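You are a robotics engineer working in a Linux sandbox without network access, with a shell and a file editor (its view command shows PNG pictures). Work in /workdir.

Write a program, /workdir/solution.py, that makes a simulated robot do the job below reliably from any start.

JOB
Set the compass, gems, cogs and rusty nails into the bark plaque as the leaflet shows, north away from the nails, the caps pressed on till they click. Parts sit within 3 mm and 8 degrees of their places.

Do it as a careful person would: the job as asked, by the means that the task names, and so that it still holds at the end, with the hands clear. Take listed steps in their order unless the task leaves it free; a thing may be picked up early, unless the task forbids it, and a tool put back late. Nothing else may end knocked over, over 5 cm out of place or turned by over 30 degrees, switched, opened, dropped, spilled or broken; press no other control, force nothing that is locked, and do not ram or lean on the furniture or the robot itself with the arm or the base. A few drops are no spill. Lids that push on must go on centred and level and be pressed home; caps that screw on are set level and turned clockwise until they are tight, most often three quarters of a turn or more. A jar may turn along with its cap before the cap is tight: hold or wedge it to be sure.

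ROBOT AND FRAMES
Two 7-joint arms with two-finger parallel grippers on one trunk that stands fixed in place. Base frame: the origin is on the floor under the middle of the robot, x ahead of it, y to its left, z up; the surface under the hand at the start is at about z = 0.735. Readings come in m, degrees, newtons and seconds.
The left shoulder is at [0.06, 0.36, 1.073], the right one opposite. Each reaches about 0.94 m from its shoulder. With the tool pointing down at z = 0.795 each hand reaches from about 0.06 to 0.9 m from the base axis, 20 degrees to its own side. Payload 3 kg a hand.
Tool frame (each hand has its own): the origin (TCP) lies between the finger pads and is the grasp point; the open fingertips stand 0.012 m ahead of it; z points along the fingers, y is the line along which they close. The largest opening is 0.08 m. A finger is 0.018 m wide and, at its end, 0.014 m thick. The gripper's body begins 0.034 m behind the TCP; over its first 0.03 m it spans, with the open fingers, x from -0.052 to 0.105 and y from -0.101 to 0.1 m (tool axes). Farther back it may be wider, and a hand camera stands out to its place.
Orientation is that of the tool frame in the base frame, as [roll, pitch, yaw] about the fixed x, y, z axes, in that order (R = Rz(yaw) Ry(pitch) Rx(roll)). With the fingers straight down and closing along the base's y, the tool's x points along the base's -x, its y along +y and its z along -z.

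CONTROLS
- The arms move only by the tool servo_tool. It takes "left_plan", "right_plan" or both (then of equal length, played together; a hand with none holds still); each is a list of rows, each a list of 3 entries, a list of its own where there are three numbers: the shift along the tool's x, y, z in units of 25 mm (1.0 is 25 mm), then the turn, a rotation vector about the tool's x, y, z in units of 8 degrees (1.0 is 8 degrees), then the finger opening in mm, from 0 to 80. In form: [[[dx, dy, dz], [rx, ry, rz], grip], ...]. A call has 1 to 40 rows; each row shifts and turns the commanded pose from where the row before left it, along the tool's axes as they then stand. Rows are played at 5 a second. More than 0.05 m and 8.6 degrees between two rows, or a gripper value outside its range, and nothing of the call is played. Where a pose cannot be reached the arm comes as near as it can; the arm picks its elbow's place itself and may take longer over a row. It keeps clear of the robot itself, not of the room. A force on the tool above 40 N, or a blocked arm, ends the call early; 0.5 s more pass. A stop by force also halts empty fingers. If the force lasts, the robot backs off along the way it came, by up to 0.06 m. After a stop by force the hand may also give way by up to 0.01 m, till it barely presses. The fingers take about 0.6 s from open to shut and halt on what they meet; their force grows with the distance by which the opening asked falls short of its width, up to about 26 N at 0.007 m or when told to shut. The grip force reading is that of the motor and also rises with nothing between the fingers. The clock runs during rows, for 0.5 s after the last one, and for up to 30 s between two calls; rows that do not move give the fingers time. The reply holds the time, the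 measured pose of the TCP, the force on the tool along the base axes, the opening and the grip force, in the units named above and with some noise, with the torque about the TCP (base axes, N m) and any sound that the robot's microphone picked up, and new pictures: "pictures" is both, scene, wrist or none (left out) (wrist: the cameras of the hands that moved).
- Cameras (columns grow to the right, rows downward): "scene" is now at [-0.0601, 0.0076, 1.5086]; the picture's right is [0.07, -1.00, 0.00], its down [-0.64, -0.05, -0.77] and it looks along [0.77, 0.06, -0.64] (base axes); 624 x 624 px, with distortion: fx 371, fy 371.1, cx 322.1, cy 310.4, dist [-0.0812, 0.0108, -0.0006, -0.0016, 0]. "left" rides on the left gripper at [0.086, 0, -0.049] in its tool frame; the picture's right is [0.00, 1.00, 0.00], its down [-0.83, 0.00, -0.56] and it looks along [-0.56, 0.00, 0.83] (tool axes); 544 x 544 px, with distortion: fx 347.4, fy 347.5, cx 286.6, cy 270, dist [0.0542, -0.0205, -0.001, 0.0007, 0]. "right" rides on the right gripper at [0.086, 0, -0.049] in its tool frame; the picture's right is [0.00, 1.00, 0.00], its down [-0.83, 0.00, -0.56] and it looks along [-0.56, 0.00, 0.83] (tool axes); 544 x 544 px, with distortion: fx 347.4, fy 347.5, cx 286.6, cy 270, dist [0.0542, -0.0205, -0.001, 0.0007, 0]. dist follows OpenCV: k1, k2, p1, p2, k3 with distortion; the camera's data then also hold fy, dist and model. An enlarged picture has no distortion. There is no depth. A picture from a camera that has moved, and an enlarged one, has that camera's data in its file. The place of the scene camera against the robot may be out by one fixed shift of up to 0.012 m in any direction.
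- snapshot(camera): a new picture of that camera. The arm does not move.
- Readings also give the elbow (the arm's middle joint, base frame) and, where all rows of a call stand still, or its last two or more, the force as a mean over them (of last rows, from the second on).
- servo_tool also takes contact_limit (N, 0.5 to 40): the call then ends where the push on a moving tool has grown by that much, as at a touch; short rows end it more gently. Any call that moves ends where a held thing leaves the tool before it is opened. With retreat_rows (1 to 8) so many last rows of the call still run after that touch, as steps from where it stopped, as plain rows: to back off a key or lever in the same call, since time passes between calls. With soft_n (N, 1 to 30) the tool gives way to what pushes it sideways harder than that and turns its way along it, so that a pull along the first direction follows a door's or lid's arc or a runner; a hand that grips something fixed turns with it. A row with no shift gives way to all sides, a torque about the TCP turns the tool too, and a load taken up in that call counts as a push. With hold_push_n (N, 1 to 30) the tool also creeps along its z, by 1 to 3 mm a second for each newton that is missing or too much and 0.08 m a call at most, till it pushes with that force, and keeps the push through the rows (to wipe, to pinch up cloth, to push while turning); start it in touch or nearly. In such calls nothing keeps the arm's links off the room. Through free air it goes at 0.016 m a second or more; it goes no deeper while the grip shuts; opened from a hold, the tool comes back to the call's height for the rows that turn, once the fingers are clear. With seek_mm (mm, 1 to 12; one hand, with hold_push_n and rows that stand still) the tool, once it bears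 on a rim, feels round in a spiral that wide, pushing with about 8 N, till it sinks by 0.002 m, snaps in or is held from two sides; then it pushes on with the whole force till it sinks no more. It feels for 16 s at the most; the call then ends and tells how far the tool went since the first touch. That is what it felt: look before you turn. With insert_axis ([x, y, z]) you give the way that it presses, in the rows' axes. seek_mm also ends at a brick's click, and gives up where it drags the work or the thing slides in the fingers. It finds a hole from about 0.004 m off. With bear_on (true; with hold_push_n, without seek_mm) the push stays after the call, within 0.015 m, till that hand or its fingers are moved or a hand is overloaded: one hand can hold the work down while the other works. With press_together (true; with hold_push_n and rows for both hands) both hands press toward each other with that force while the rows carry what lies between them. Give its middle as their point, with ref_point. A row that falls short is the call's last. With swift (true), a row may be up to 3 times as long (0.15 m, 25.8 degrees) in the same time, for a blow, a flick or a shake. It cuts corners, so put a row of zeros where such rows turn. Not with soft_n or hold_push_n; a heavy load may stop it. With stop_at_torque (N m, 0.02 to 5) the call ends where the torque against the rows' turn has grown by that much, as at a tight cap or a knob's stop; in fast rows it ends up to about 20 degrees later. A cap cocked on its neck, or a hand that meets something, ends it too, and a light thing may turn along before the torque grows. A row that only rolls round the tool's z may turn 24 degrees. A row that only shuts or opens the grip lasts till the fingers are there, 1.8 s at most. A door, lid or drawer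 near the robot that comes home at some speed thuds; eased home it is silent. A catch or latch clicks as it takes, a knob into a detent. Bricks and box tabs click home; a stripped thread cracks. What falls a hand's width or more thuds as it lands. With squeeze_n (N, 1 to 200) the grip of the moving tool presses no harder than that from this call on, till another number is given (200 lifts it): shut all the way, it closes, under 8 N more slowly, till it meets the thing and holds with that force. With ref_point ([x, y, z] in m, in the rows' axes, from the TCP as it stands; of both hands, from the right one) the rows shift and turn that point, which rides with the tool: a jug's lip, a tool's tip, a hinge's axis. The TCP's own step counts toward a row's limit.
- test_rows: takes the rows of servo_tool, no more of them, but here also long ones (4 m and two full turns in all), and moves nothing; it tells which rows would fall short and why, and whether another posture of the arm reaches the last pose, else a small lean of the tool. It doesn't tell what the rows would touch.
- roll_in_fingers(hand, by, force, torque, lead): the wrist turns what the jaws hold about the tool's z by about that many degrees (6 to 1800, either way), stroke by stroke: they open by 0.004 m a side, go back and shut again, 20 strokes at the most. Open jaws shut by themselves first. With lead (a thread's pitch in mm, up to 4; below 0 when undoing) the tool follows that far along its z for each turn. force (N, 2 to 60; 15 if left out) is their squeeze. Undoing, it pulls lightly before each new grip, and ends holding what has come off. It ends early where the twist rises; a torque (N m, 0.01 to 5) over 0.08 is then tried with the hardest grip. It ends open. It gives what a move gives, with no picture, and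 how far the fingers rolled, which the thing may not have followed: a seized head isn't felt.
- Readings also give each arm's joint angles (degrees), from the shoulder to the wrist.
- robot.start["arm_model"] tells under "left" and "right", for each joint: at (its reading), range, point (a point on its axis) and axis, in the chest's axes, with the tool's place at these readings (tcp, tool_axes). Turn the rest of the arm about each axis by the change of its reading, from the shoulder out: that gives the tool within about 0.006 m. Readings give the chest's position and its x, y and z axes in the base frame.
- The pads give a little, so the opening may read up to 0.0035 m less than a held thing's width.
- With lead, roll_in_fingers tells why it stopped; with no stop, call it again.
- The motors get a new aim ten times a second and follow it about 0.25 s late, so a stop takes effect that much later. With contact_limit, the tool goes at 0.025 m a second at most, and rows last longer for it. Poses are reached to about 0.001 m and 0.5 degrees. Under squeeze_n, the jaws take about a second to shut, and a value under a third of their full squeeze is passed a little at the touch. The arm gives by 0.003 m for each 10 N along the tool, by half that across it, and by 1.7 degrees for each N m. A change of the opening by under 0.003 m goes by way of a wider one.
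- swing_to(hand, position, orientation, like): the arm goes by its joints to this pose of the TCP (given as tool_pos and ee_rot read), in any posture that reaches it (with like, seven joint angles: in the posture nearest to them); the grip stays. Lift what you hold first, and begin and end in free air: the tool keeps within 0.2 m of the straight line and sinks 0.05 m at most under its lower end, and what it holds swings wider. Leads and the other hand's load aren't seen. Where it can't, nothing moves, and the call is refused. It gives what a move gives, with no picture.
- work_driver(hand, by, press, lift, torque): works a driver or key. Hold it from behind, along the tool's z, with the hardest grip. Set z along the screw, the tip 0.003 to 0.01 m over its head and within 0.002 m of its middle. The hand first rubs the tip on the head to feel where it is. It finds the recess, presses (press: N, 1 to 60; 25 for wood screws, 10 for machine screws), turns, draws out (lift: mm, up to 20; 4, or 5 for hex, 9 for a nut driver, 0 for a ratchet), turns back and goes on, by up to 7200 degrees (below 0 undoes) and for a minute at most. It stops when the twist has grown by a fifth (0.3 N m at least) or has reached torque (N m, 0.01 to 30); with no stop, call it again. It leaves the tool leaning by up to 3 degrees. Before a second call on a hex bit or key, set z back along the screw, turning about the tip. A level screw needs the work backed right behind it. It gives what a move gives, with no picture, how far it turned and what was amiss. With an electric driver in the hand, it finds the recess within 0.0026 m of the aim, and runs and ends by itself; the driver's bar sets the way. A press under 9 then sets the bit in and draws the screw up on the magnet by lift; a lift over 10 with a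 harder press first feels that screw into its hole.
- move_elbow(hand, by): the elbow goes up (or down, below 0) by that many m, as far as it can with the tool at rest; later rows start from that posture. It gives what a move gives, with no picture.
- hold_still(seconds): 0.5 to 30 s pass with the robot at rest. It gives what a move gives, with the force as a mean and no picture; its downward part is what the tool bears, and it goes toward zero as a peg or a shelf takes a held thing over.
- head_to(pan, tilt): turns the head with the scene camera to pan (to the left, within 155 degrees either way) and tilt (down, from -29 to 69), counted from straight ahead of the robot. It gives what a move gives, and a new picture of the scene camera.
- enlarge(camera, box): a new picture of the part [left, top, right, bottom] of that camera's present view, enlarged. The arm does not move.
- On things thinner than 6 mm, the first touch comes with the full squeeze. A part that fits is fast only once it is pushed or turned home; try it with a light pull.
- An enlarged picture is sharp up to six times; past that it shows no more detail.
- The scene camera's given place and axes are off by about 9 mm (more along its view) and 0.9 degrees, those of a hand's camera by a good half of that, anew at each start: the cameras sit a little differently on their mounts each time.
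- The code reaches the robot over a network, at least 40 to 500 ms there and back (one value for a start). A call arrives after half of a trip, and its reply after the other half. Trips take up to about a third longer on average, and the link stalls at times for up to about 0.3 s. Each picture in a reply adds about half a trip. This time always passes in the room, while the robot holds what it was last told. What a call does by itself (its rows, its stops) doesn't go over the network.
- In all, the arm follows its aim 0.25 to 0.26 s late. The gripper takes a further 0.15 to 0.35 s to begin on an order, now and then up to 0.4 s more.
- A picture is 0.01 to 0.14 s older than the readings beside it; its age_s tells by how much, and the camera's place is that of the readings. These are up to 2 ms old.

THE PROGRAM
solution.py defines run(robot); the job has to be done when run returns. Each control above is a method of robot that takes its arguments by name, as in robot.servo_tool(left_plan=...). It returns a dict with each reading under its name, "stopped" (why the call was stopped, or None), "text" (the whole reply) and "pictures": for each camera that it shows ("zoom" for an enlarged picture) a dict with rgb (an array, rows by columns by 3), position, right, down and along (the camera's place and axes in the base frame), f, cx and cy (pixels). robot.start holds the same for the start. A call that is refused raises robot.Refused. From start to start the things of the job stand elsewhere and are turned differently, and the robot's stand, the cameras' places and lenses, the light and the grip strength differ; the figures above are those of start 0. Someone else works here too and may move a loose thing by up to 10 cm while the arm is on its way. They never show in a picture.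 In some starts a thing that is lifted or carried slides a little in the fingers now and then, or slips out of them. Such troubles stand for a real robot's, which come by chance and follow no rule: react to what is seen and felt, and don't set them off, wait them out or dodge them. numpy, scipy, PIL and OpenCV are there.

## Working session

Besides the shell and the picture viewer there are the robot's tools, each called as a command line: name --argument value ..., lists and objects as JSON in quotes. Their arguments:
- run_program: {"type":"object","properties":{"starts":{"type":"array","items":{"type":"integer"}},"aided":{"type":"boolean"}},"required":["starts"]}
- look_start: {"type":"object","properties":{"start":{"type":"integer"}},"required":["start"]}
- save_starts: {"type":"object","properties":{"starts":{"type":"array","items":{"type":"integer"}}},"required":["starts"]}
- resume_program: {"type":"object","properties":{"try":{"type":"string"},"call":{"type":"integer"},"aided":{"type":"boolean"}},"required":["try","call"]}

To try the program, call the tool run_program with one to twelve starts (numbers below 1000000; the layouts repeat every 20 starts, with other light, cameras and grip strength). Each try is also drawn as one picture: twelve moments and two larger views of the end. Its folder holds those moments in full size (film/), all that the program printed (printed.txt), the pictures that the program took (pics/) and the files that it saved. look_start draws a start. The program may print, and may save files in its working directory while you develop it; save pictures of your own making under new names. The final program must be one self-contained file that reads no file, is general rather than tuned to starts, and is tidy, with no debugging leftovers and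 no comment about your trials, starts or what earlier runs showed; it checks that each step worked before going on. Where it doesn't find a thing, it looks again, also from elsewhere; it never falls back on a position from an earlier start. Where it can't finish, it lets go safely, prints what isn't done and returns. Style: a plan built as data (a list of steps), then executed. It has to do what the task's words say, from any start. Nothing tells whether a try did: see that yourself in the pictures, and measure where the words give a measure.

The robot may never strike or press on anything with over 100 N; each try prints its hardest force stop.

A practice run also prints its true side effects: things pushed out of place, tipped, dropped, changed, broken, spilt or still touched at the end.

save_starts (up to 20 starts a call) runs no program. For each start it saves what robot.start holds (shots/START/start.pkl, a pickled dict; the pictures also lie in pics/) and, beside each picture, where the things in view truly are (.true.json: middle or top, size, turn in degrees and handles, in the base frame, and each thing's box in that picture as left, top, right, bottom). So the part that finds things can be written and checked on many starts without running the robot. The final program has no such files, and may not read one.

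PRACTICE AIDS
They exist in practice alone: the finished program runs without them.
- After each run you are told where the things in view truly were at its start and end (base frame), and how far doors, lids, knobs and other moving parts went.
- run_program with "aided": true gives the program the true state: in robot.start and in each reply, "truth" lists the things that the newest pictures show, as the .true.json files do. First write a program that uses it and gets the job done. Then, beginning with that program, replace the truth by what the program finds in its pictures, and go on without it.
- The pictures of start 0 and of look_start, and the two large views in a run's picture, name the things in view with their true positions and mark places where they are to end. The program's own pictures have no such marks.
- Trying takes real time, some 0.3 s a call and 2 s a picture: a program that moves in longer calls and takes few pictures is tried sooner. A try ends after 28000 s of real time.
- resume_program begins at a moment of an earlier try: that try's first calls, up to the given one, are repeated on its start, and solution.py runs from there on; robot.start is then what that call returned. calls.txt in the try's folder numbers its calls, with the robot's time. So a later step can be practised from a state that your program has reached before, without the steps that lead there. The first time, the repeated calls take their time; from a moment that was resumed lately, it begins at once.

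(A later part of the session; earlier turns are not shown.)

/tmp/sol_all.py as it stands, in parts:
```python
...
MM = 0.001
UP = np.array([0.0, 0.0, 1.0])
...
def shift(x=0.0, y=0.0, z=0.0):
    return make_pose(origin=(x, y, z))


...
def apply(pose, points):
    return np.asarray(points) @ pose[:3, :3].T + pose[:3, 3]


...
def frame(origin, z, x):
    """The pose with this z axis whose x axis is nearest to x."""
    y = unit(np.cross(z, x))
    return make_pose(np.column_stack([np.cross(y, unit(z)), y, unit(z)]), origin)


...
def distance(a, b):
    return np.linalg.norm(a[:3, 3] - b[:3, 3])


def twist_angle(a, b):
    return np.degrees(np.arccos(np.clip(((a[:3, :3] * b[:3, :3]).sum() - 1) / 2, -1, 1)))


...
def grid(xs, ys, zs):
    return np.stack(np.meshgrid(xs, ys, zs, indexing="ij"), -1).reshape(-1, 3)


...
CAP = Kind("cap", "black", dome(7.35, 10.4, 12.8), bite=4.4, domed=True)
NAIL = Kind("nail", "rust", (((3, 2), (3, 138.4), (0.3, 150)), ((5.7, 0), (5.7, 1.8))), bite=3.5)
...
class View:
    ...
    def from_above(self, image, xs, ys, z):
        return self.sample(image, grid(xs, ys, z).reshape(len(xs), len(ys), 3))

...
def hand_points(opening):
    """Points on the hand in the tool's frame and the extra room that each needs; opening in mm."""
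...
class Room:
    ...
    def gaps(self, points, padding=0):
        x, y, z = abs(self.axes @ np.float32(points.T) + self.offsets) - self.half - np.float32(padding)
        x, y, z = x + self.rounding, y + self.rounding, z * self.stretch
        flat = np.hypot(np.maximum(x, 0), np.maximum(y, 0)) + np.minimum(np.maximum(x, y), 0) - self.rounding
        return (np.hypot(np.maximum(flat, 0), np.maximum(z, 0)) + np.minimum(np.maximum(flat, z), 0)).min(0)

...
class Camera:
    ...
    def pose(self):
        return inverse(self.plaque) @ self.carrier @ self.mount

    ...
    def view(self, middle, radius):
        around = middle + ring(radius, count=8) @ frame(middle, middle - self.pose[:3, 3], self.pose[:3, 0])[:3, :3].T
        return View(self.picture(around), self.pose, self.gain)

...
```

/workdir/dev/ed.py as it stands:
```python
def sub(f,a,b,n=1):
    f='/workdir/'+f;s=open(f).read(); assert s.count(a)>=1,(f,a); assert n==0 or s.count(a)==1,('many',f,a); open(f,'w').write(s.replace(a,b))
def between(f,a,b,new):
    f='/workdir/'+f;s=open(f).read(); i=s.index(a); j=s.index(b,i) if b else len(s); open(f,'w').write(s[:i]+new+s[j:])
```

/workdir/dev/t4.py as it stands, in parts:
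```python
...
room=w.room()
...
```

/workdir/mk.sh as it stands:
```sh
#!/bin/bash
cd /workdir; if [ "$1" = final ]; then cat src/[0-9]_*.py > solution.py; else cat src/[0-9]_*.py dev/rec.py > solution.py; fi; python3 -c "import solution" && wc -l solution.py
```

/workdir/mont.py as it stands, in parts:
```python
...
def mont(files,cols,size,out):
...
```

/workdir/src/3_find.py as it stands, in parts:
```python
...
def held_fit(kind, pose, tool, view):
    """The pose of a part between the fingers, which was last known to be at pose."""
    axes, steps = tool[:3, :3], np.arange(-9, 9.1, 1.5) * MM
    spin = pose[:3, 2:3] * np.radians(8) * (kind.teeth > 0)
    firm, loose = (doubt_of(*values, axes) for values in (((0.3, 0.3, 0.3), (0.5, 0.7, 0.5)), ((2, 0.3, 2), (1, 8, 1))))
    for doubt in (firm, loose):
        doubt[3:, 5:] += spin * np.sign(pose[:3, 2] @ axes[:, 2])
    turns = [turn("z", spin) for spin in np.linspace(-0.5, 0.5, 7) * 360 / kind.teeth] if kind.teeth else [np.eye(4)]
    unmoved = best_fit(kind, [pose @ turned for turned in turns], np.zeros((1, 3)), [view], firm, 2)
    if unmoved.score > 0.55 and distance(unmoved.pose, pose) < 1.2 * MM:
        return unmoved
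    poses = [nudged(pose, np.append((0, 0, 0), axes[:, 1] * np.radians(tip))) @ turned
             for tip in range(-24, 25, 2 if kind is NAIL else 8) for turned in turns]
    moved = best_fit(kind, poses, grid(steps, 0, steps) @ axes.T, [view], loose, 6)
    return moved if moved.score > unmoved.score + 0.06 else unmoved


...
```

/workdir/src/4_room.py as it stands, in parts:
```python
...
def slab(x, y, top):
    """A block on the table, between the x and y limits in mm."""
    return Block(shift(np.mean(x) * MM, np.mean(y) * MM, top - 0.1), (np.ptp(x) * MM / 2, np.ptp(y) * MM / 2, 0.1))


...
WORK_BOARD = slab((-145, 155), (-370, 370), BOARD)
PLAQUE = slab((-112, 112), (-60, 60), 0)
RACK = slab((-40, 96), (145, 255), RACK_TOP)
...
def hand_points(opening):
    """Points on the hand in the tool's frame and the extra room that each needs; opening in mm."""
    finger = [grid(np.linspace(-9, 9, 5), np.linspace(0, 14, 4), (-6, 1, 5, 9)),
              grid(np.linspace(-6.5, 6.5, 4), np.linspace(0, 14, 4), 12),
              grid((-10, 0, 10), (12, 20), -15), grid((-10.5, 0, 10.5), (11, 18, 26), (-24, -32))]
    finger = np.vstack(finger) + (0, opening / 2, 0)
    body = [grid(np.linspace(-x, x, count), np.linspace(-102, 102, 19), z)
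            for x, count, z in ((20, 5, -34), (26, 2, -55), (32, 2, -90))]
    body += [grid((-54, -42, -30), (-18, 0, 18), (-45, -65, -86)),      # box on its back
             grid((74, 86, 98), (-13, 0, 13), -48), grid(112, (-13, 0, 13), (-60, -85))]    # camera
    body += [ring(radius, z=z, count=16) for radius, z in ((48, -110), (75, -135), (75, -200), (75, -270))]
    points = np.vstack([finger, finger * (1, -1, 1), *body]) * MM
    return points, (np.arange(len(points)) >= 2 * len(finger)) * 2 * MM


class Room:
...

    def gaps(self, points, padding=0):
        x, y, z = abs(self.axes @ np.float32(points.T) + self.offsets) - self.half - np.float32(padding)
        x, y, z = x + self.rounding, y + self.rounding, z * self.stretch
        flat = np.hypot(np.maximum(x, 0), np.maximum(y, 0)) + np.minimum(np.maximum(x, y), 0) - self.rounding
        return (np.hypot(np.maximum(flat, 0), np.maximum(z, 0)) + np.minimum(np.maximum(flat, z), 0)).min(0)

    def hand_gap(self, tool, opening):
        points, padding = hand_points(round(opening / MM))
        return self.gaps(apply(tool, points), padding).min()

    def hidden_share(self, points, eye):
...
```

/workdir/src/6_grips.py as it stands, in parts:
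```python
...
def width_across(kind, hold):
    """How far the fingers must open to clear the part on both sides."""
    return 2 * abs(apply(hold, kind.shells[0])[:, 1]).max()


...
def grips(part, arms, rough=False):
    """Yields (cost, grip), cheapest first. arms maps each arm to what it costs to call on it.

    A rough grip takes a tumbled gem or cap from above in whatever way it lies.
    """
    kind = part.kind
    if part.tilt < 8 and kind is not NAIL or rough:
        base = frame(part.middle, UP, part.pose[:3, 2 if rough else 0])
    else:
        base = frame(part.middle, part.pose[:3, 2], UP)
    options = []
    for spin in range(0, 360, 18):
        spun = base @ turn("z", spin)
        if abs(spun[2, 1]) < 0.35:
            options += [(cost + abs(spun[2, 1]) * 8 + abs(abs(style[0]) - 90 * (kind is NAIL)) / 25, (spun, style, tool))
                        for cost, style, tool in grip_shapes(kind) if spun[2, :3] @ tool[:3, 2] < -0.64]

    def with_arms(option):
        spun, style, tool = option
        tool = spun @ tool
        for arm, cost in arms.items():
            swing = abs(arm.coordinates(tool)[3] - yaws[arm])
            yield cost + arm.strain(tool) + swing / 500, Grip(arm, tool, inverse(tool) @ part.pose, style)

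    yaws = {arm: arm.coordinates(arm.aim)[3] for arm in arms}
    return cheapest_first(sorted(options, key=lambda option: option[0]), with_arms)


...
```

View /workdir/z.png

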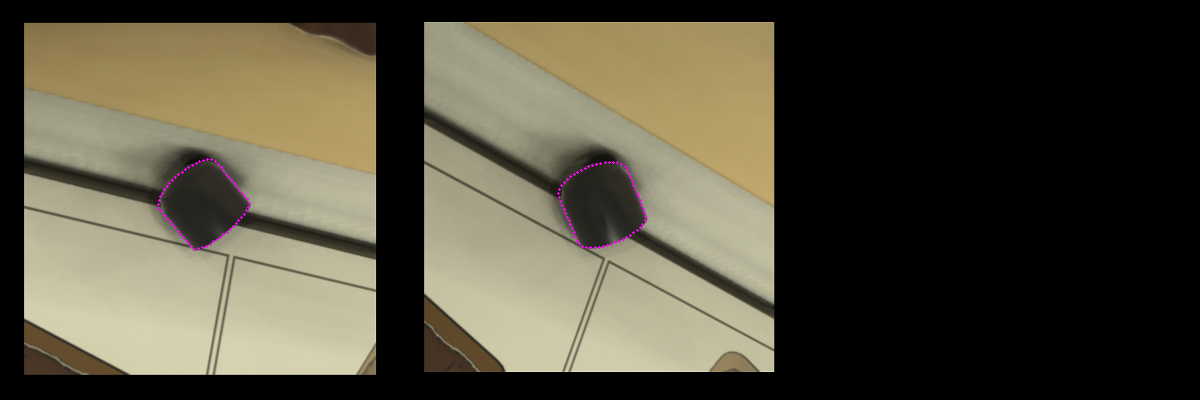

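```bash
cd /workdir/dev && python3 - <<'E'
from ed import *
sub('src/6_grips.py','''    if part.tilt < 8 and kind is not NAIL or rough:
        base = frame(part.middle, UP, part.pose[:3, 2 if rough else 0])
    else:''','''    if rough:
        base = shift(*part.middle)
    elif part.tilt < 8 and kind is not NAIL:
        base = frame(part.middle, UP, part.pose[:3, 0])
    else:''')
open('t4.py','a').write('''
for gap,c,g in F[:8]:
    pts,pad=hand_points(round(width_across(CAP,g.hold)*1000+4));gp=room.gaps(apply(g.tool,pts),pad);i=gp.argmin();print(pts[i]*1000,apply(g.tool,pts[i])*1000,gp[i]*1000)
''')
E
python3 t4.py | tail -22
```

```text
40 0
-36.2 11.6 left [-119.81   16.94   17.15] (np.float64(-97.5), 2.5, 6) 9.803472379654732e-05
-36.2 11.6 left [ 60.19 -16.94 -17.15] (np.float64(97.5), 2.5, -6) 9.803472379654732e-05
-37.6 10.8 left [-119.81   16.94   17.15] (np.float64(-97.5), 2.5, 3) 0.00018248308895429943
-37.6 10.9 left [ 60.19 -16.94 -17.15] (np.float64(97.5), 2.5, -3) 0.00018248308895429943
-39.0 10.0 left [-119.81   16.94   17.15] (np.float64(-97.5), 2.5, 0) 0.00025597801051713276
-39.0 10.1 left [ 60.19 -16.94 -17.15] (np.float64(97.5), 2.5, 0) 0.00025597801051702174
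710 0
-1.8 6.3 left [-180.   30.    0.] (np.float64(30.0), 4, 6) 0.015759760013272395
-3.9 6.0 left [-198.   30.    0.] (np.float64(30.0), 4, 6) 0.020296393166437388
-4.5 7.6 left [-162.   30.    0.] (np.float64(30.0), 4, 6) 0.0039865511176538915
-4.7 4.9 left [-180.   30.    0.] (np.float64(30.0), 2.5, 6) 0.014770629562245952
-4.9 4.6 left [-198.   30.    0.] (np.float64(30.0), 2.5, 6) 0.01923748000619141
-5.2 5.0 left [-162.   30.    0.] (np.float64(30.0), 1.2, 3) 0.003930863607013557
[-54. -18. -45.] [112.2  -14.11  -5.87] -1.796495
[-54.  18. -45.] [110.06 -27.64  -5.87] -3.9391556
[ 6.5 25.5 12. ] [200.44 -52.95 -24.98] -4.4991264
[-54. -18. -45.] [112.95 -14.11  -7.16] -4.658236
[  6.5 -25.   12. ] [201.   -11.97 -26.28] -4.927892
[ 6.5 25.5 12. ] [199.3  -53.32 -28.9 ] -5.2015076
[-54. -18. -45.] [109.61 -14.11  -7.37] -5.4620943
[-54. -18. -45.] [108.3  -37.15  -8.66] -5.6967845
```

```bash
cd /workdir/dev && cat >> t4.py <<'E'
print([t for v in L['views'] for t in v['truth'] or [] if 'plaque' in t['name']][0])
vs=[view(v) for v in L['views'] if v['tag']=='cal']
xs,ys=np.arange(.2,.05,-.0004),np.arange(.09,-.09,-.0004)
ims=[]
for v in vs[:4]+V:
    im=np.uint8(np.clip(v.from_above(v.rgb,xs,ys,0)*1.4,0,255))[...,::-1].copy()
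    cv2.rectangle(im,(75,220),(375,600),(0,255,0),1);ims.append(im)
mont(ims,3,450,'/workdir/z.png')
E
python3 t4.py | tail -1
```

```text
{'name': 'bark plaque', 'centre': [0.672, 0.075, 0.772], 'size': [0.116, 0.222, 0.038], 'yaw': -90.0, 'tilt': 0, 'foot_top_z': [0.753, 0.791]}
```

View /workdir/z.png

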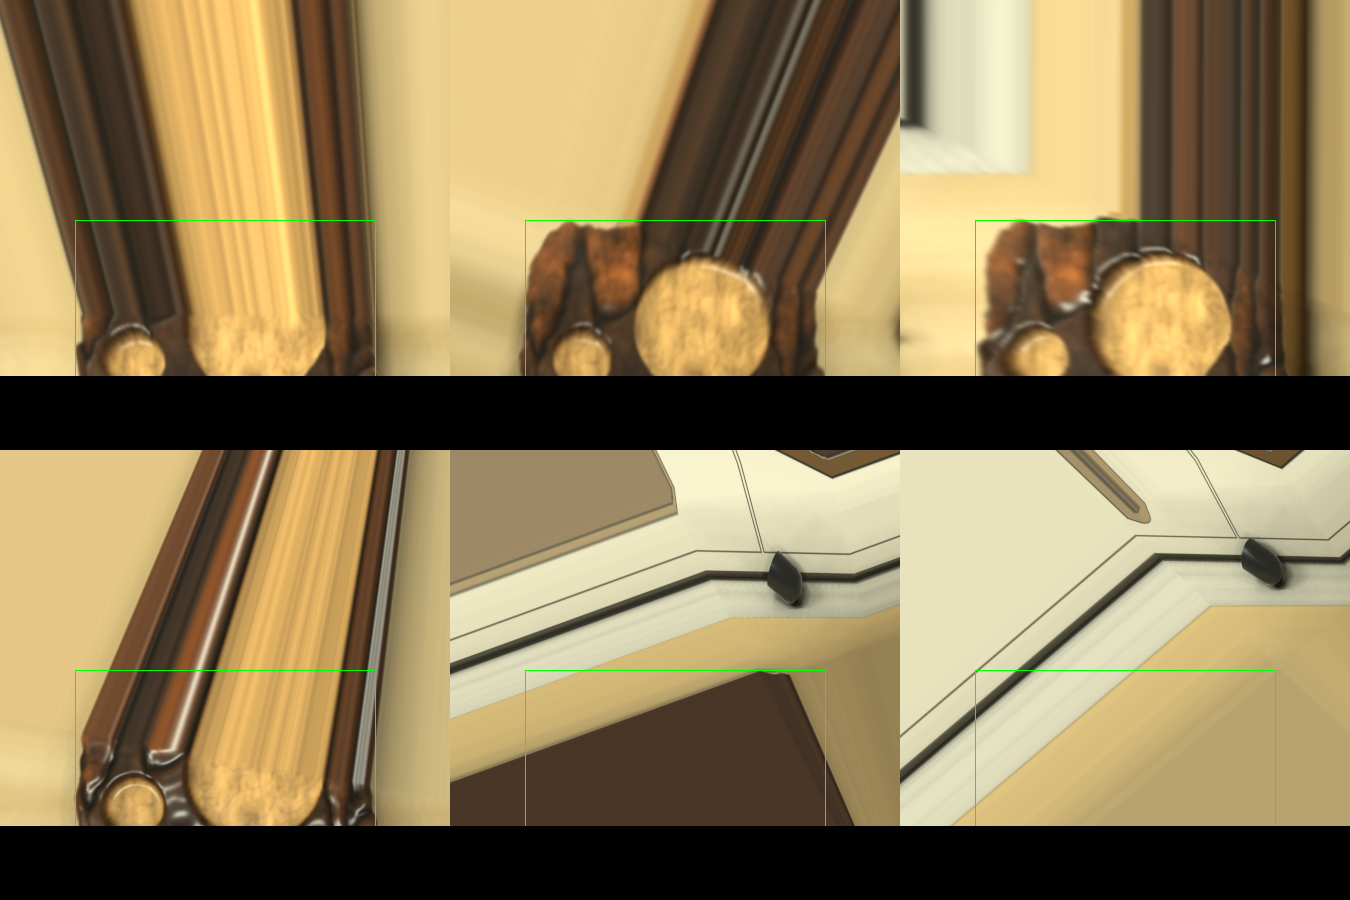

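```bash
cd /workdir/dev && python3 - <<'E'
from ed import *
f='src/4_room.py'
sub(f,'slab((-112, 112), (-60, 60), 0)','slab((-110, 110), (-59, 59), 0)')
sub(f,'grid((-54, -42, -30)','grid((-52, -41, -30)')
sub(f,'''    """Points on the hand in the tool's frame and the extra room that each needs; opening in mm."""''','''    """Points on the hand in the tool's frame, and how many of the first are on the fingers; opening in mm."""''')
sub(f,'''    points = np.vstack([finger, finger * (1, -1, 1), *body]) * MM
    return points, (np.arange(len(points)) >= 2 * len(finger)) * 2 * MM
''','''    return np.vstack([finger, finger * (1, -1, 1), *body]) * MM, 2 * len(finger)
''')
sub(f,'def gaps(self, points, padding=0):','def gaps(self, points):')
sub(f,' - self.half - np.float32(padding)',' - self.half')
sub(f,'''        points, padding = hand_points(round(opening / MM))
        return self.gaps(apply(tool, points), padding).min()
''','''        """The least gap round the hand, less an allowance for all but the fingers."""
        points, count = hand_points(round(opening / MM))
        fingers, body = (gaps.min() for gaps in np.split(self.gaps(apply(tool, points)), [count]))
        return min(fingers, body - np.clip(body / 3, 0, 3 * MM))
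''')
f='src/3_find.py'
sub(f,'''    return moved if moved.score > unmoved.score + 0.06 else unmoved''','''    plainly = distance(moved.pose, unmoved.pose) > 0.8 * MM or twist_angle(moved.pose, unmoved.pose) > 2 + 10 * kind.domed
    return moved if plainly and moved.score > unmoved.score + 0.06 else unmoved''')
E
timeout 550 python3 tplan.py 4 ; cd ..; ./mk.sh
```

```text
== 4 survey 6s 13 []
tea l -55,0 | ora l -53,0 | bra l -86,0 s0,1.2,0 | com l -27,-7 s-7.5,1.2,0 2s | lar l 3,0 | med r 25,0 s0,1.2,0 | sma r 11,0 | cap(T114) l* -180,30 s30,2.5,3 5s | cap l -93,0 | cap l -41,0 | nai l -90,0 | nai l 90,0 | nai l 91,0
1719 solution.py
```

run_program --starts '[0,1,4,6,7,9]' --aided true

```text
start 0: the program ran to its end; ended at 629 s after 390 calls; force stops 0; side effects: none; picture: runs/012_start0/film.png
truly, at the start (base frame, m): brass bezel middle [0.47, -0.092, 0.756], turned 40.0 degrees; large compass middle [0.754, -0.263, 0.761], turned -65.0 degrees; teal resin gem middle [0.663, -0.136, 0.762], turned 168.0 degrees; orange resin gem middle [0.744, -0.094, 0.762], turned -89.0 degrees; large brass cog middle [0.466, 0.079, 0.75], turned 22.0 degrees; medium copper cog middle [0.594, -0.094, 0.757], turned 135.0 degrees; small steel cog middle [0.483, -0.219, 0.757], turned 64.0 degrees; long rusty nail middle [0.602, 0.225, 0.768], turned -90.0 degrees; long rusty nail middle [0.65, 0.225, 0.768], turned -90.0 degrees; long rusty nail middle [0.698, 0.225, 0.768], turned -90.0 degrees; black dome cap middle [0.433, -0.024, 0.742], turned 26.0 degrees; black dome cap middle [0.596, 0.125, 0.76], turned -129.0 degrees; black dome cap middle [0.544, 0.122, 0.76], turned 124.0 degrees; bark plaque middle [0.622, 0.025, 0.772],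 turned -90.0 degrees; plaque work board middle [0.627, 0.025, 0.751], turned -90.0 degrees; blue work t-shirt middle [0.629, 0.551, 0.785], its own corners (two of the hem, then the upper outer ends) [[0.586, 0.453, 0.741], [0.605, 0.485, 0.74], [0.669, 0.455, 0.769], [0.654, 0.455, 0.743]], the middle of its top edge [0.651, 0.61, 0.818], 12% lying open
truly, at the end (base frame, m): brass bezel middle [0.694, 0.013, 0.776], turned 15.0 degrees; large compass middle [0.693, 0.014, 0.784], turned -90.0 degrees; teal resin gem middle [0.681, 0.062, 0.779], turned 169.0 degrees; orange resin gem middle [0.651, -0.015, 0.779], turned -88.0 degrees; large brass cog middle [0.63, 0.053, 0.779], turned -90.0 degrees; medium copper cog middle [0.621, 0.014, 0.779], turned -90.0 degrees; small steel cog middle [0.605, -0.013, 0.779], turned 70.0 degrees; long rusty nail middle [0.552, 0.023, 0.775], turned -90.0 degrees; long rusty nail middle [0.53, 0.028, 0.775], turned 90.0 degrees; long rusty nail middle [0.572, 0.028, 0.775], turned 90.0 degrees; black dome cap middle [0.621, 0.014, 0.79], turned 25.0 degrees; black dome cap middle [0.63, 0.053, 0.79], turned -123.0 degrees; black dome cap middle [0.606, -0.013, 0.79], turned 126.0 degrees; blue work t-shirt middle [0.629, 0.551, 0.785], its own corners (two of the hem, then the upper outer ends) [[0.586, 0.453, 0.741], [0.605, 0.485, 0.74], [0.669, 0.455, 0.769], [0.654, 0.455, 0.743]], the middle of its top edge [0.651, 0.61, 0.818], 12% lying open; washing basket middle [0.635, 0.555, 0.777], turned 180.0 degrees; folded blue t-shirt middle [0.664, -0.524, 0.764], turned -89.0 degrees
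The plaque is complete.

start 1: the program ran to its end; ended at 618 s after 390 calls; force stops 1, the hardest at 40 N; side effects: none; picture: runs/012_start1/film.png
truly, at the start (base frame, m): brass bezel middle [0.437, -0.079, 0.741], turned -25.0 degrees; large compass middle [0.693, -0.256, 0.761], turned 175.0 degrees; teal resin gem middle [0.657, -0.012, 0.762], turned -99.0 degrees; orange resin gem middle [0.768, -0.196, 0.762], turned -103.0 degrees; large brass cog middle [0.713, 0.254, 0.757], turned -82.0 degrees; medium copper cog middle [0.446, -0.15, 0.739], turned 160.0 degrees; small steel cog middle [0.622, -0.287, 0.757], turned 66.0 degrees; long rusty nail middle [0.602, 0.275, 0.768], turned -90.0 degrees; long rusty nail middle [0.65, 0.275, 0.768], turned -90.0 degrees; long rusty nail middle [0.698, 0.275, 0.768], turned -90.0 degrees; black dome cap middle [0.488, 0.071, 0.76], turned -167.0 degrees; black dome cap middle [0.486, 0.301, 0.76], turned -30.0 degrees; black dome cap middle [0.554, 0.199, 0.76], turned 55.0 degrees; folded blue t-shirt middle [0.664, -0.474, 0.764], turned -89.0 degrees; bark plaque middle [0.622, 0.075, 0.772], turned -90.0 degrees; folded blue t-shirt middle [0.681, -0.469, 0.744], turned -91.0 degrees
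truly, at the end (base frame, m): brass bezel middle [0.695, 0.063, 0.776], turned -31.0 degrees; large compass middle [0.695, 0.063, 0.784], turned -89.0 degrees; teal resin gem middle [0.68, 0.112, 0.779], turned -100.0 degrees; orange resin gem middle [0.651, 0.033, 0.779], turned -104.0 degrees; large brass cog middle [0.63, 0.103, 0.779], turned -89.0 degrees; medium copper cog middle [0.622, 0.063, 0.779], turned -89.0 degrees; small steel cog middle [0.606, 0.036, 0.779], turned 30.0 degrees; long rusty nail middle [0.551, 0.071, 0.775], turned -89.0 degrees; long rusty nail middle [0.572, 0.076, 0.775], turned 91.0 degrees; long rusty nail middle [0.53, 0.075, 0.775], turned 91.0 degrees; black dome cap middle [0.621, 0.063, 0.79], turned -76.0 degrees; black dome cap middle [0.63, 0.103, 0.79], turned -39.0 degrees; black dome cap middle [0.606, 0.036, 0.79], turned 20.0 degrees; blue work t-shirt middle [0.629, 0.602, 0.785], its own corners (two of the hem, then the upper outer ends) [[0.586, 0.503, 0.741], [0.604, 0.535, 0.74], [0.669, 0.505, 0.769], [0.654, 0.505, 0.743]], the middle of its top edge [0.65, 0.66, 0.818], 12% lying open; folded blue t-shirt middle [0.664, -0.474, 0.764], turned -89.0 degrees; washing basket middle [0.635, 0.605, 0.777], turned -180.0 degrees
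bezel into its pocket: the brass bezel is no longer where it was
The plaque is complete.

start 4: the program ran to its end; ended at 1107 s after 688 calls; force stops 0; side effects: none; picture: runs/012_start4/film.png
truly, at the start (base frame, m): brass bezel middle [0.587, -0.141, 0.759], turned 176.0 degrees; large compass middle [0.762, -0.055, 0.761], turned 81.0 degrees; teal resin gem middle [0.591, 0.211, 0.762], turned -163.0 degrees; orange resin gem middle [0.561, 0.169, 0.762], turned 142.0 degrees; large brass cog middle [0.489, 0.02, 0.739], turned -106.0 degrees; medium copper cog middle [0.792, -0.206, 0.757], turned -155.0 degrees; small steel cog middle [0.68, -0.079, 0.757], turned -171.0 degrees; long rusty nail middle [0.652, 0.275, 0.768], turned -90.0 degrees; long rusty nail middle [0.7, 0.275, 0.768], turned -90.0 degrees; long rusty nail middle [0.748, 0.275, 0.768], turned -90.0 degrees; black dome cap middle [0.854, 0.044, 0.743], turned 162.0 degrees; black dome cap middle [0.704, 0.162, 0.76], turned -60.0 degrees; blue work t-shirt middle [0.679, 0.602, 0.785], its own corners (two of the hem, then the upper outer ends) [[0.636, 0.503, 0.741], [0.654, 0.535, 0.74], [0.719, 0.505, 0.769], [0.704, 0.505, 0.743]], the middle of its top edge [0.7, 0.66, 0.818], 12% lying open; bark plaque middle [0.672, 0.075, 0.772], turned -90.0 degrees; washing basket middle [0.685, 0.605, 0.777], turned -180.0 degrees; plaque work board middle [0.677, 0.075, 0.751], turned -90.0 degrees
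truly, at the end (base frame, m): brass bezel middle [0.744, 0.062, 0.776], turned 175.0 degrees; large compass middle [0.744, 0.061, 0.784], turned -90.0 degrees; teal resin gem middle [0.729, 0.111, 0.779], turned -154.0 degrees; orange resin gem middle [0.699, 0.033, 0.779], turned 139.0 degrees; large brass cog middle [0.68, 0.102, 0.779], turned -90.0 degrees; medium copper cog middle [0.67, 0.063, 0.779], turned -90.0 degrees; small steel cog middle [0.655, 0.036, 0.779], turned 150.0 degrees; long rusty nail middle [0.621, 0.076, 0.775], turned 90.0 degrees; long rusty nail middle [0.601, 0.072, 0.775], turned -90.0 degrees; long rusty nail middle [0.58, 0.077, 0.775], turned 90.0 degrees; black dome cap middle [0.671, 0.063, 0.79], turned -53.0 degrees; black dome cap middle [0.854, 0.044, 0.743], turned 162.0 degrees; black dome cap middle [0.68, 0.102, 0.79], turned -48.0 degrees; blue work t-shirt middle [0.679, 0.602, 0.785], its own corners (two of the hem, then the upper outer ends) [[0.636, 0.503, 0.741], [0.654, 0.535, 0.74], [0.719, 0.505, 0.769], [0.704, 0.505, 0.743]], the middle of its top edge [0.7, 0.66, 0.818], 12% lying open; washing basket middle [0.685, 0.605, 0.777], turned -180.0 degrees; folded blue t-shirt middle [0.714, -0.474, 0.764], turned -89.0 degrees
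medium cog onto its pin: the medium cog is no longer where it was
cap onto the pin of the small cog: there is no way to take hold of the cap
cap onto the pin of the small cog: there is no way to take hold of the cap
cap onto the pin of the small cog: there is no way to take hold of the cap
cap onto the pin of the small cog: there is no way to take hold of the cap
cap onto the pin of the small cog: there is no way to take hold of the cap
cap onto the pin of the small cog: there is no way to take hold of the cap
cap onto the pin of the small cog: there is no way to take hold of the cap
cap onto the pin of the small cog: there is no way to take hold of the cap
cap onto the pin of the small cog: there is no way to take hold of the cap
cap onto the pin of the small cog: there is no way to take hold of the cap
cap onto the pin of the small cog: there is no way to take hold of the cap
cap onto the pin of the small cog: there is no way to take hold of the cap
cap onto the pin of the small cog: there is no way to take hold of the cap
cap onto the pin of the small cog: there is no way to take hold of the cap
cap onto the pin of the small cog: there is no way to take hold of the cap
cap onto the pin of the small cog: there is no way to take hold of the cap
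cap onto the pin of the small cog: there is no way to take hold of the cap
cap onto the pin of the small cog: there is no way to take hold of the cap
cap onto the pin of the small cog: there is no way to take hold of the cap
cap onto the pin of the small cog: there is no way to take hold of the cap
cap onto the pin of the small cog: there is no way to take hold of the cap
cap onto the pin of the small cog: there is no way to take hold of the cap
cap onto the pin of the small cog: there is no way to take hold of the cap
cap onto the pin of the small cog: there is no way to take hold of the cap
Not done: cap onto the pin of the small cog

start 6: the program ran to its end; ended at 806 s after 473 calls; force stops 0; side effects: none; picture: runs/012_start6/film.png
truly, at the start (base frame, m): brass bezel middle [0.602, -0.094, 0.759], turned 117.0 degrees; large compass middle [0.787, -0.236, 0.755], turned -35.0 degrees; teal resin gem middle [0.76, -0.166, 0.762], turned 53.0 degrees; orange resin gem middle [0.591, -0.34, 0.762], turned 50.0 degrees; large brass cog middle [0.523, -0.252, 0.757], turned 72.0 degrees; medium copper cog middle [0.466, 0.021, 0.749], turned -23.0 degrees; small steel cog middle [0.741, -0.113, 0.757], turned -7.0 degrees; long rusty nail middle [0.602, 0.225, 0.768], turned -90.0 degrees; long rusty nail middle [0.65, 0.225, 0.768], turned -90.0 degrees; long rusty nail middle [0.698, 0.225, 0.768], turned -90.0 degrees; black dome cap middle [0.467, -0.043, 0.742], turned 99.0 degrees; black dome cap middle [0.784, 0.119, 0.742], turned 91.0 degrees; black dome cap middle [0.753, 0.29, 0.76], turned 98.0 degrees; blue work t-shirt middle [0.629, 0.551, 0.785], its own corners (two of the hem, then the upper outer ends) [[0.586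, 0.453, 0.741], [0.605, 0.485, 0.74], [0.669, 0.455, 0.769], [0.654, 0.455, 0.743]], the middle of its top edge [0.651, 0.61, 0.818], 12% lying open; bark plaque middle [0.622, 0.025, 0.772], turned -90.0 degrees; plaque work board middle [0.627, 0.025, 0.751], turned -90.0 degrees
truly, at the end (base frame, m): brass bezel middle [0.693, 0.013, 0.776], turned 118.0 degrees; large compass middle [0.693, 0.013, 0.784], turned -91.0 degrees; teal resin gem middle [0.68, 0.061, 0.779], turned 52.0 degrees; orange resin gem middle [0.649, -0.016, 0.779], turned 40.0 degrees; large brass cog middle [0.63, 0.053, 0.779], turned -91.0 degrees; medium copper cog middle [0.62, 0.014, 0.779], turned -91.0 degrees; small steel cog middle [0.604, -0.013, 0.779], turned 30.0 degrees; long rusty nail middle [0.551, 0.022, 0.775], turned -90.0 degrees; long rusty nail middle [0.571, 0.029, 0.775], turned 90.0 degrees; long rusty nail middle [0.53, 0.03, 0.775], turned 90.0 degrees; black dome cap middle [0.63, 0.053, 0.79], turned 84.0 degrees; black dome cap middle [0.605, -0.013, 0.79], turned -128.0 degrees; black dome cap middle [0.621, 0.014, 0.79], turned 62.0 degrees; blue work t-shirt middle [0.629, 0.551, 0.785], its own corners (two of the hem, then the upper outer ends) [[0.586, 0.453, 0.741], [0.605, 0.485, 0.74], [0.669, 0.455, 0.769], [0.654, 0.455, 0.743]], the middle of its top edge [0.651, 0.61, 0.818], 12% lying open; washing basket middle [0.635, 0.555, 0.777], turned 180.0 degrees; folded blue t-shirt middle [0.664, -0.524, 0.764], turned -89.0 degrees
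bezel into its pocket: the right arm stopped in row 8 (right hand): the held thing left the tool; the commanded pose is now the measured one
The plaque is complete.

start 7: the program ran to its end; ended at 705 s after 431 calls; force stops 1, the hardest at 40 N; side effects: none; picture: runs/012_start7/film.png
truly, at the start (base frame, m): brass bezel middle [0.809, -0.292, 0.759], turned -108.0 degrees; large compass middle [0.651, -0.425, 0.761], turned 175.0 degrees; teal resin gem middle [0.461, 0.11, 0.746], turned -88.0 degrees; orange resin gem middle [0.55, -0.354, 0.762], turned -97.0 degrees; large brass cog middle [0.775, -0.178, 0.757], turned -47.0 degrees; medium copper cog middle [0.533, -0.202, 0.757], turned -77.0 degrees; small steel cog middle [0.722, -0.279, 0.757], turned 155.0 degrees; long rusty nail middle [0.652, 0.125, 0.768], turned -90.0 degrees; long rusty nail middle [0.7, 0.125, 0.768], turned -90.0 degrees; long rusty nail middle [0.748, 0.125, 0.768], turned -90.0 degrees; black dome cap middle [0.713, 0.234, 0.76], turned -76.0 degrees; black dome cap middle [0.803, 0.132, 0.76], turned -91.0 degrees; black dome cap middle [0.563, 0.045, 0.76], turned 75.0 degrees; bark plaque middle [0.672, -0.075, 0.772], turned -90.0 degrees; plaque work board middle [0.677, -0.075, 0.751], turned -90.0 degrees; folded blue t-shirt middle [0.714, -0.624, 0.764], turned -89.0 degrees
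truly, at the end (base frame, m): brass bezel middle [0.745, -0.087, 0.776], turned -75.0 degrees; large compass middle [0.746, -0.088, 0.784], turned -89.0 degrees; teal resin gem middle [0.731, -0.038, 0.779], turned 53.0 degrees; orange resin gem middle [0.701, -0.116, 0.779], turned -120.0 degrees; large brass cog middle [0.681, -0.047, 0.779], turned -90.0 degrees; medium copper cog middle [0.672, -0.086, 0.779], turned -90.0 degrees; small steel cog middle [0.656, -0.113, 0.779], turned 150.0 degrees; long rusty nail middle [0.581, -0.073, 0.775], turned 90.0 degrees; long rusty nail middle [0.602, -0.078, 0.775], turned -90.0 degrees; long rusty nail middle [0.623, -0.072, 0.775], turned 90.0 degrees; black dome cap middle [0.656, -0.113, 0.79], turned -112.0 degrees; black dome cap middle [0.672, -0.086, 0.79], turned -150.0 degrees; black dome cap middle [0.681, -0.047, 0.79], turned 72.0 degrees; blue work t-shirt middle [0.679, 0.452, 0.785], its own corners (two of the hem, then the upper outer ends) [[0.636, 0.353, 0.741], [0.654, 0.385, 0.74], [0.719, 0.355, 0.769], [0.704, 0.355, 0.743]], the middle of its top edge [0.7, 0.51, 0.818], 12% lying open; washing basket middle [0.685, 0.455, 0.777], turned -180.0 degrees; folded blue t-shirt middle [0.714, -0.624, 0.764], turned -89.0 degrees
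cap onto the pin of the small cog: the cap is no longer where it was
The plaque is complete.

start 9: the program ran to its end; ended at 740 s after 500 calls; force stops 0; side effects: none; picture: runs/012_start9/film.png
truly, at the start (base frame, m): brass bezel middle [0.747, -0.272, 0.759], turned -21.0 degrees; large compass middle [0.57, -0.366, 0.761], turned -149.0 degrees; teal resin gem middle [0.628, -0.379, 0.762], turned 73.0 degrees; orange resin gem middle [0.555, -0.219, 0.762], turned -112.0 degrees; large brass cog middle [0.701, -0.351, 0.757], turned -149.0 degrees; medium copper cog middle [0.651, -0.427, 0.757], turned 78.0 degrees; small steel cog middle [0.523, -0.137, 0.747], turned -89.0 degrees; long rusty nail middle [0.652, 0.125, 0.768], turned -90.0 degrees; long rusty nail middle [0.7, 0.125, 0.768], turned -90.0 degrees; long rusty nail middle [0.748, 0.125, 0.768], turned -90.0 degrees; black dome cap middle [0.734, 0.239, 0.76], turned 14.0 degrees; black dome cap middle [0.611, -0.159, 0.76], turned -69.0 degrees; black dome cap middle [0.57, 0.26, 0.76], turned -153.0 degrees; bark plaque middle [0.672, -0.075, 0.772], turned -90.0 degrees; blue work t-shirt middle [0.679, 0.452, 0.785], its own corners (two of the hem, then the upper outer ends) [[0.636, 0.353, 0.741], [0.654, 0.385, 0.74], [0.719, 0.355, 0.769], [0.704, 0.355, 0.743]], the middle of its top edge [0.7, 0.51, 0.818], 12% lying open; plaque work board middle [0.677, -0.075, 0.751], turned -90.0 degrees
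truly, at the end (base frame, m): brass bezel middle [0.744, -0.088, 0.776], turned -5.0 degrees; large compass middle [0.744, -0.089, 0.784], turned -90.0 degrees; teal resin gem middle [0.73, -0.038, 0.779], turned 55.0 degrees; orange resin gem middle [0.7, -0.116, 0.779], turned -112.0 degrees; large brass cog middle [0.68, -0.047, 0.779], turned -90.0 degrees; medium copper cog middle [0.671, -0.087, 0.779], turned -90.0 degrees; small steel cog middle [0.655, -0.114, 0.779], turned -90.0 degrees; long rusty nail middle [0.622, -0.073, 0.775], turned 90.0 degrees; long rusty nail middle [0.58, -0.074, 0.775], turned 90.0 degrees; long rusty nail middle [0.601, -0.078, 0.775], turned -90.0 degrees; black dome cap middle [0.68, -0.048, 0.79], turned 9.0 degrees; black dome cap middle [0.671, -0.087, 0.79], turned -69.0 degrees; black dome cap middle [0.655, -0.114, 0.79], turned 169.0 degrees; blue work t-shirt middle [0.679, 0.452, 0.785], its own corners (two of the hem, then the upper outer ends) [[0.636, 0.353, 0.741], [0.654, 0.385, 0.74], [0.719, 0.355, 0.769], [0.704, 0.355, 0.743]], the middle of its top edge [0.7, 0.51, 0.818], 12% lying open; washing basket middle [0.685, 0.455, 0.777], turned -180.0 degrees; folded blue t-shirt middle [0.714, -0.624, 0.764], turned -89.0 degrees
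bezel into its pocket: the right arm stopped in row 7 (right hand): the held thing left the tool; the commanded pose is now the measured one
small cog onto its pin: the right arm stopped in row 6 (right hand): the held thing left the tool; the commanded pose is now the measured one
small cog onto its pin: the small cog slipped out of the fingers
The plaque is complete.
```

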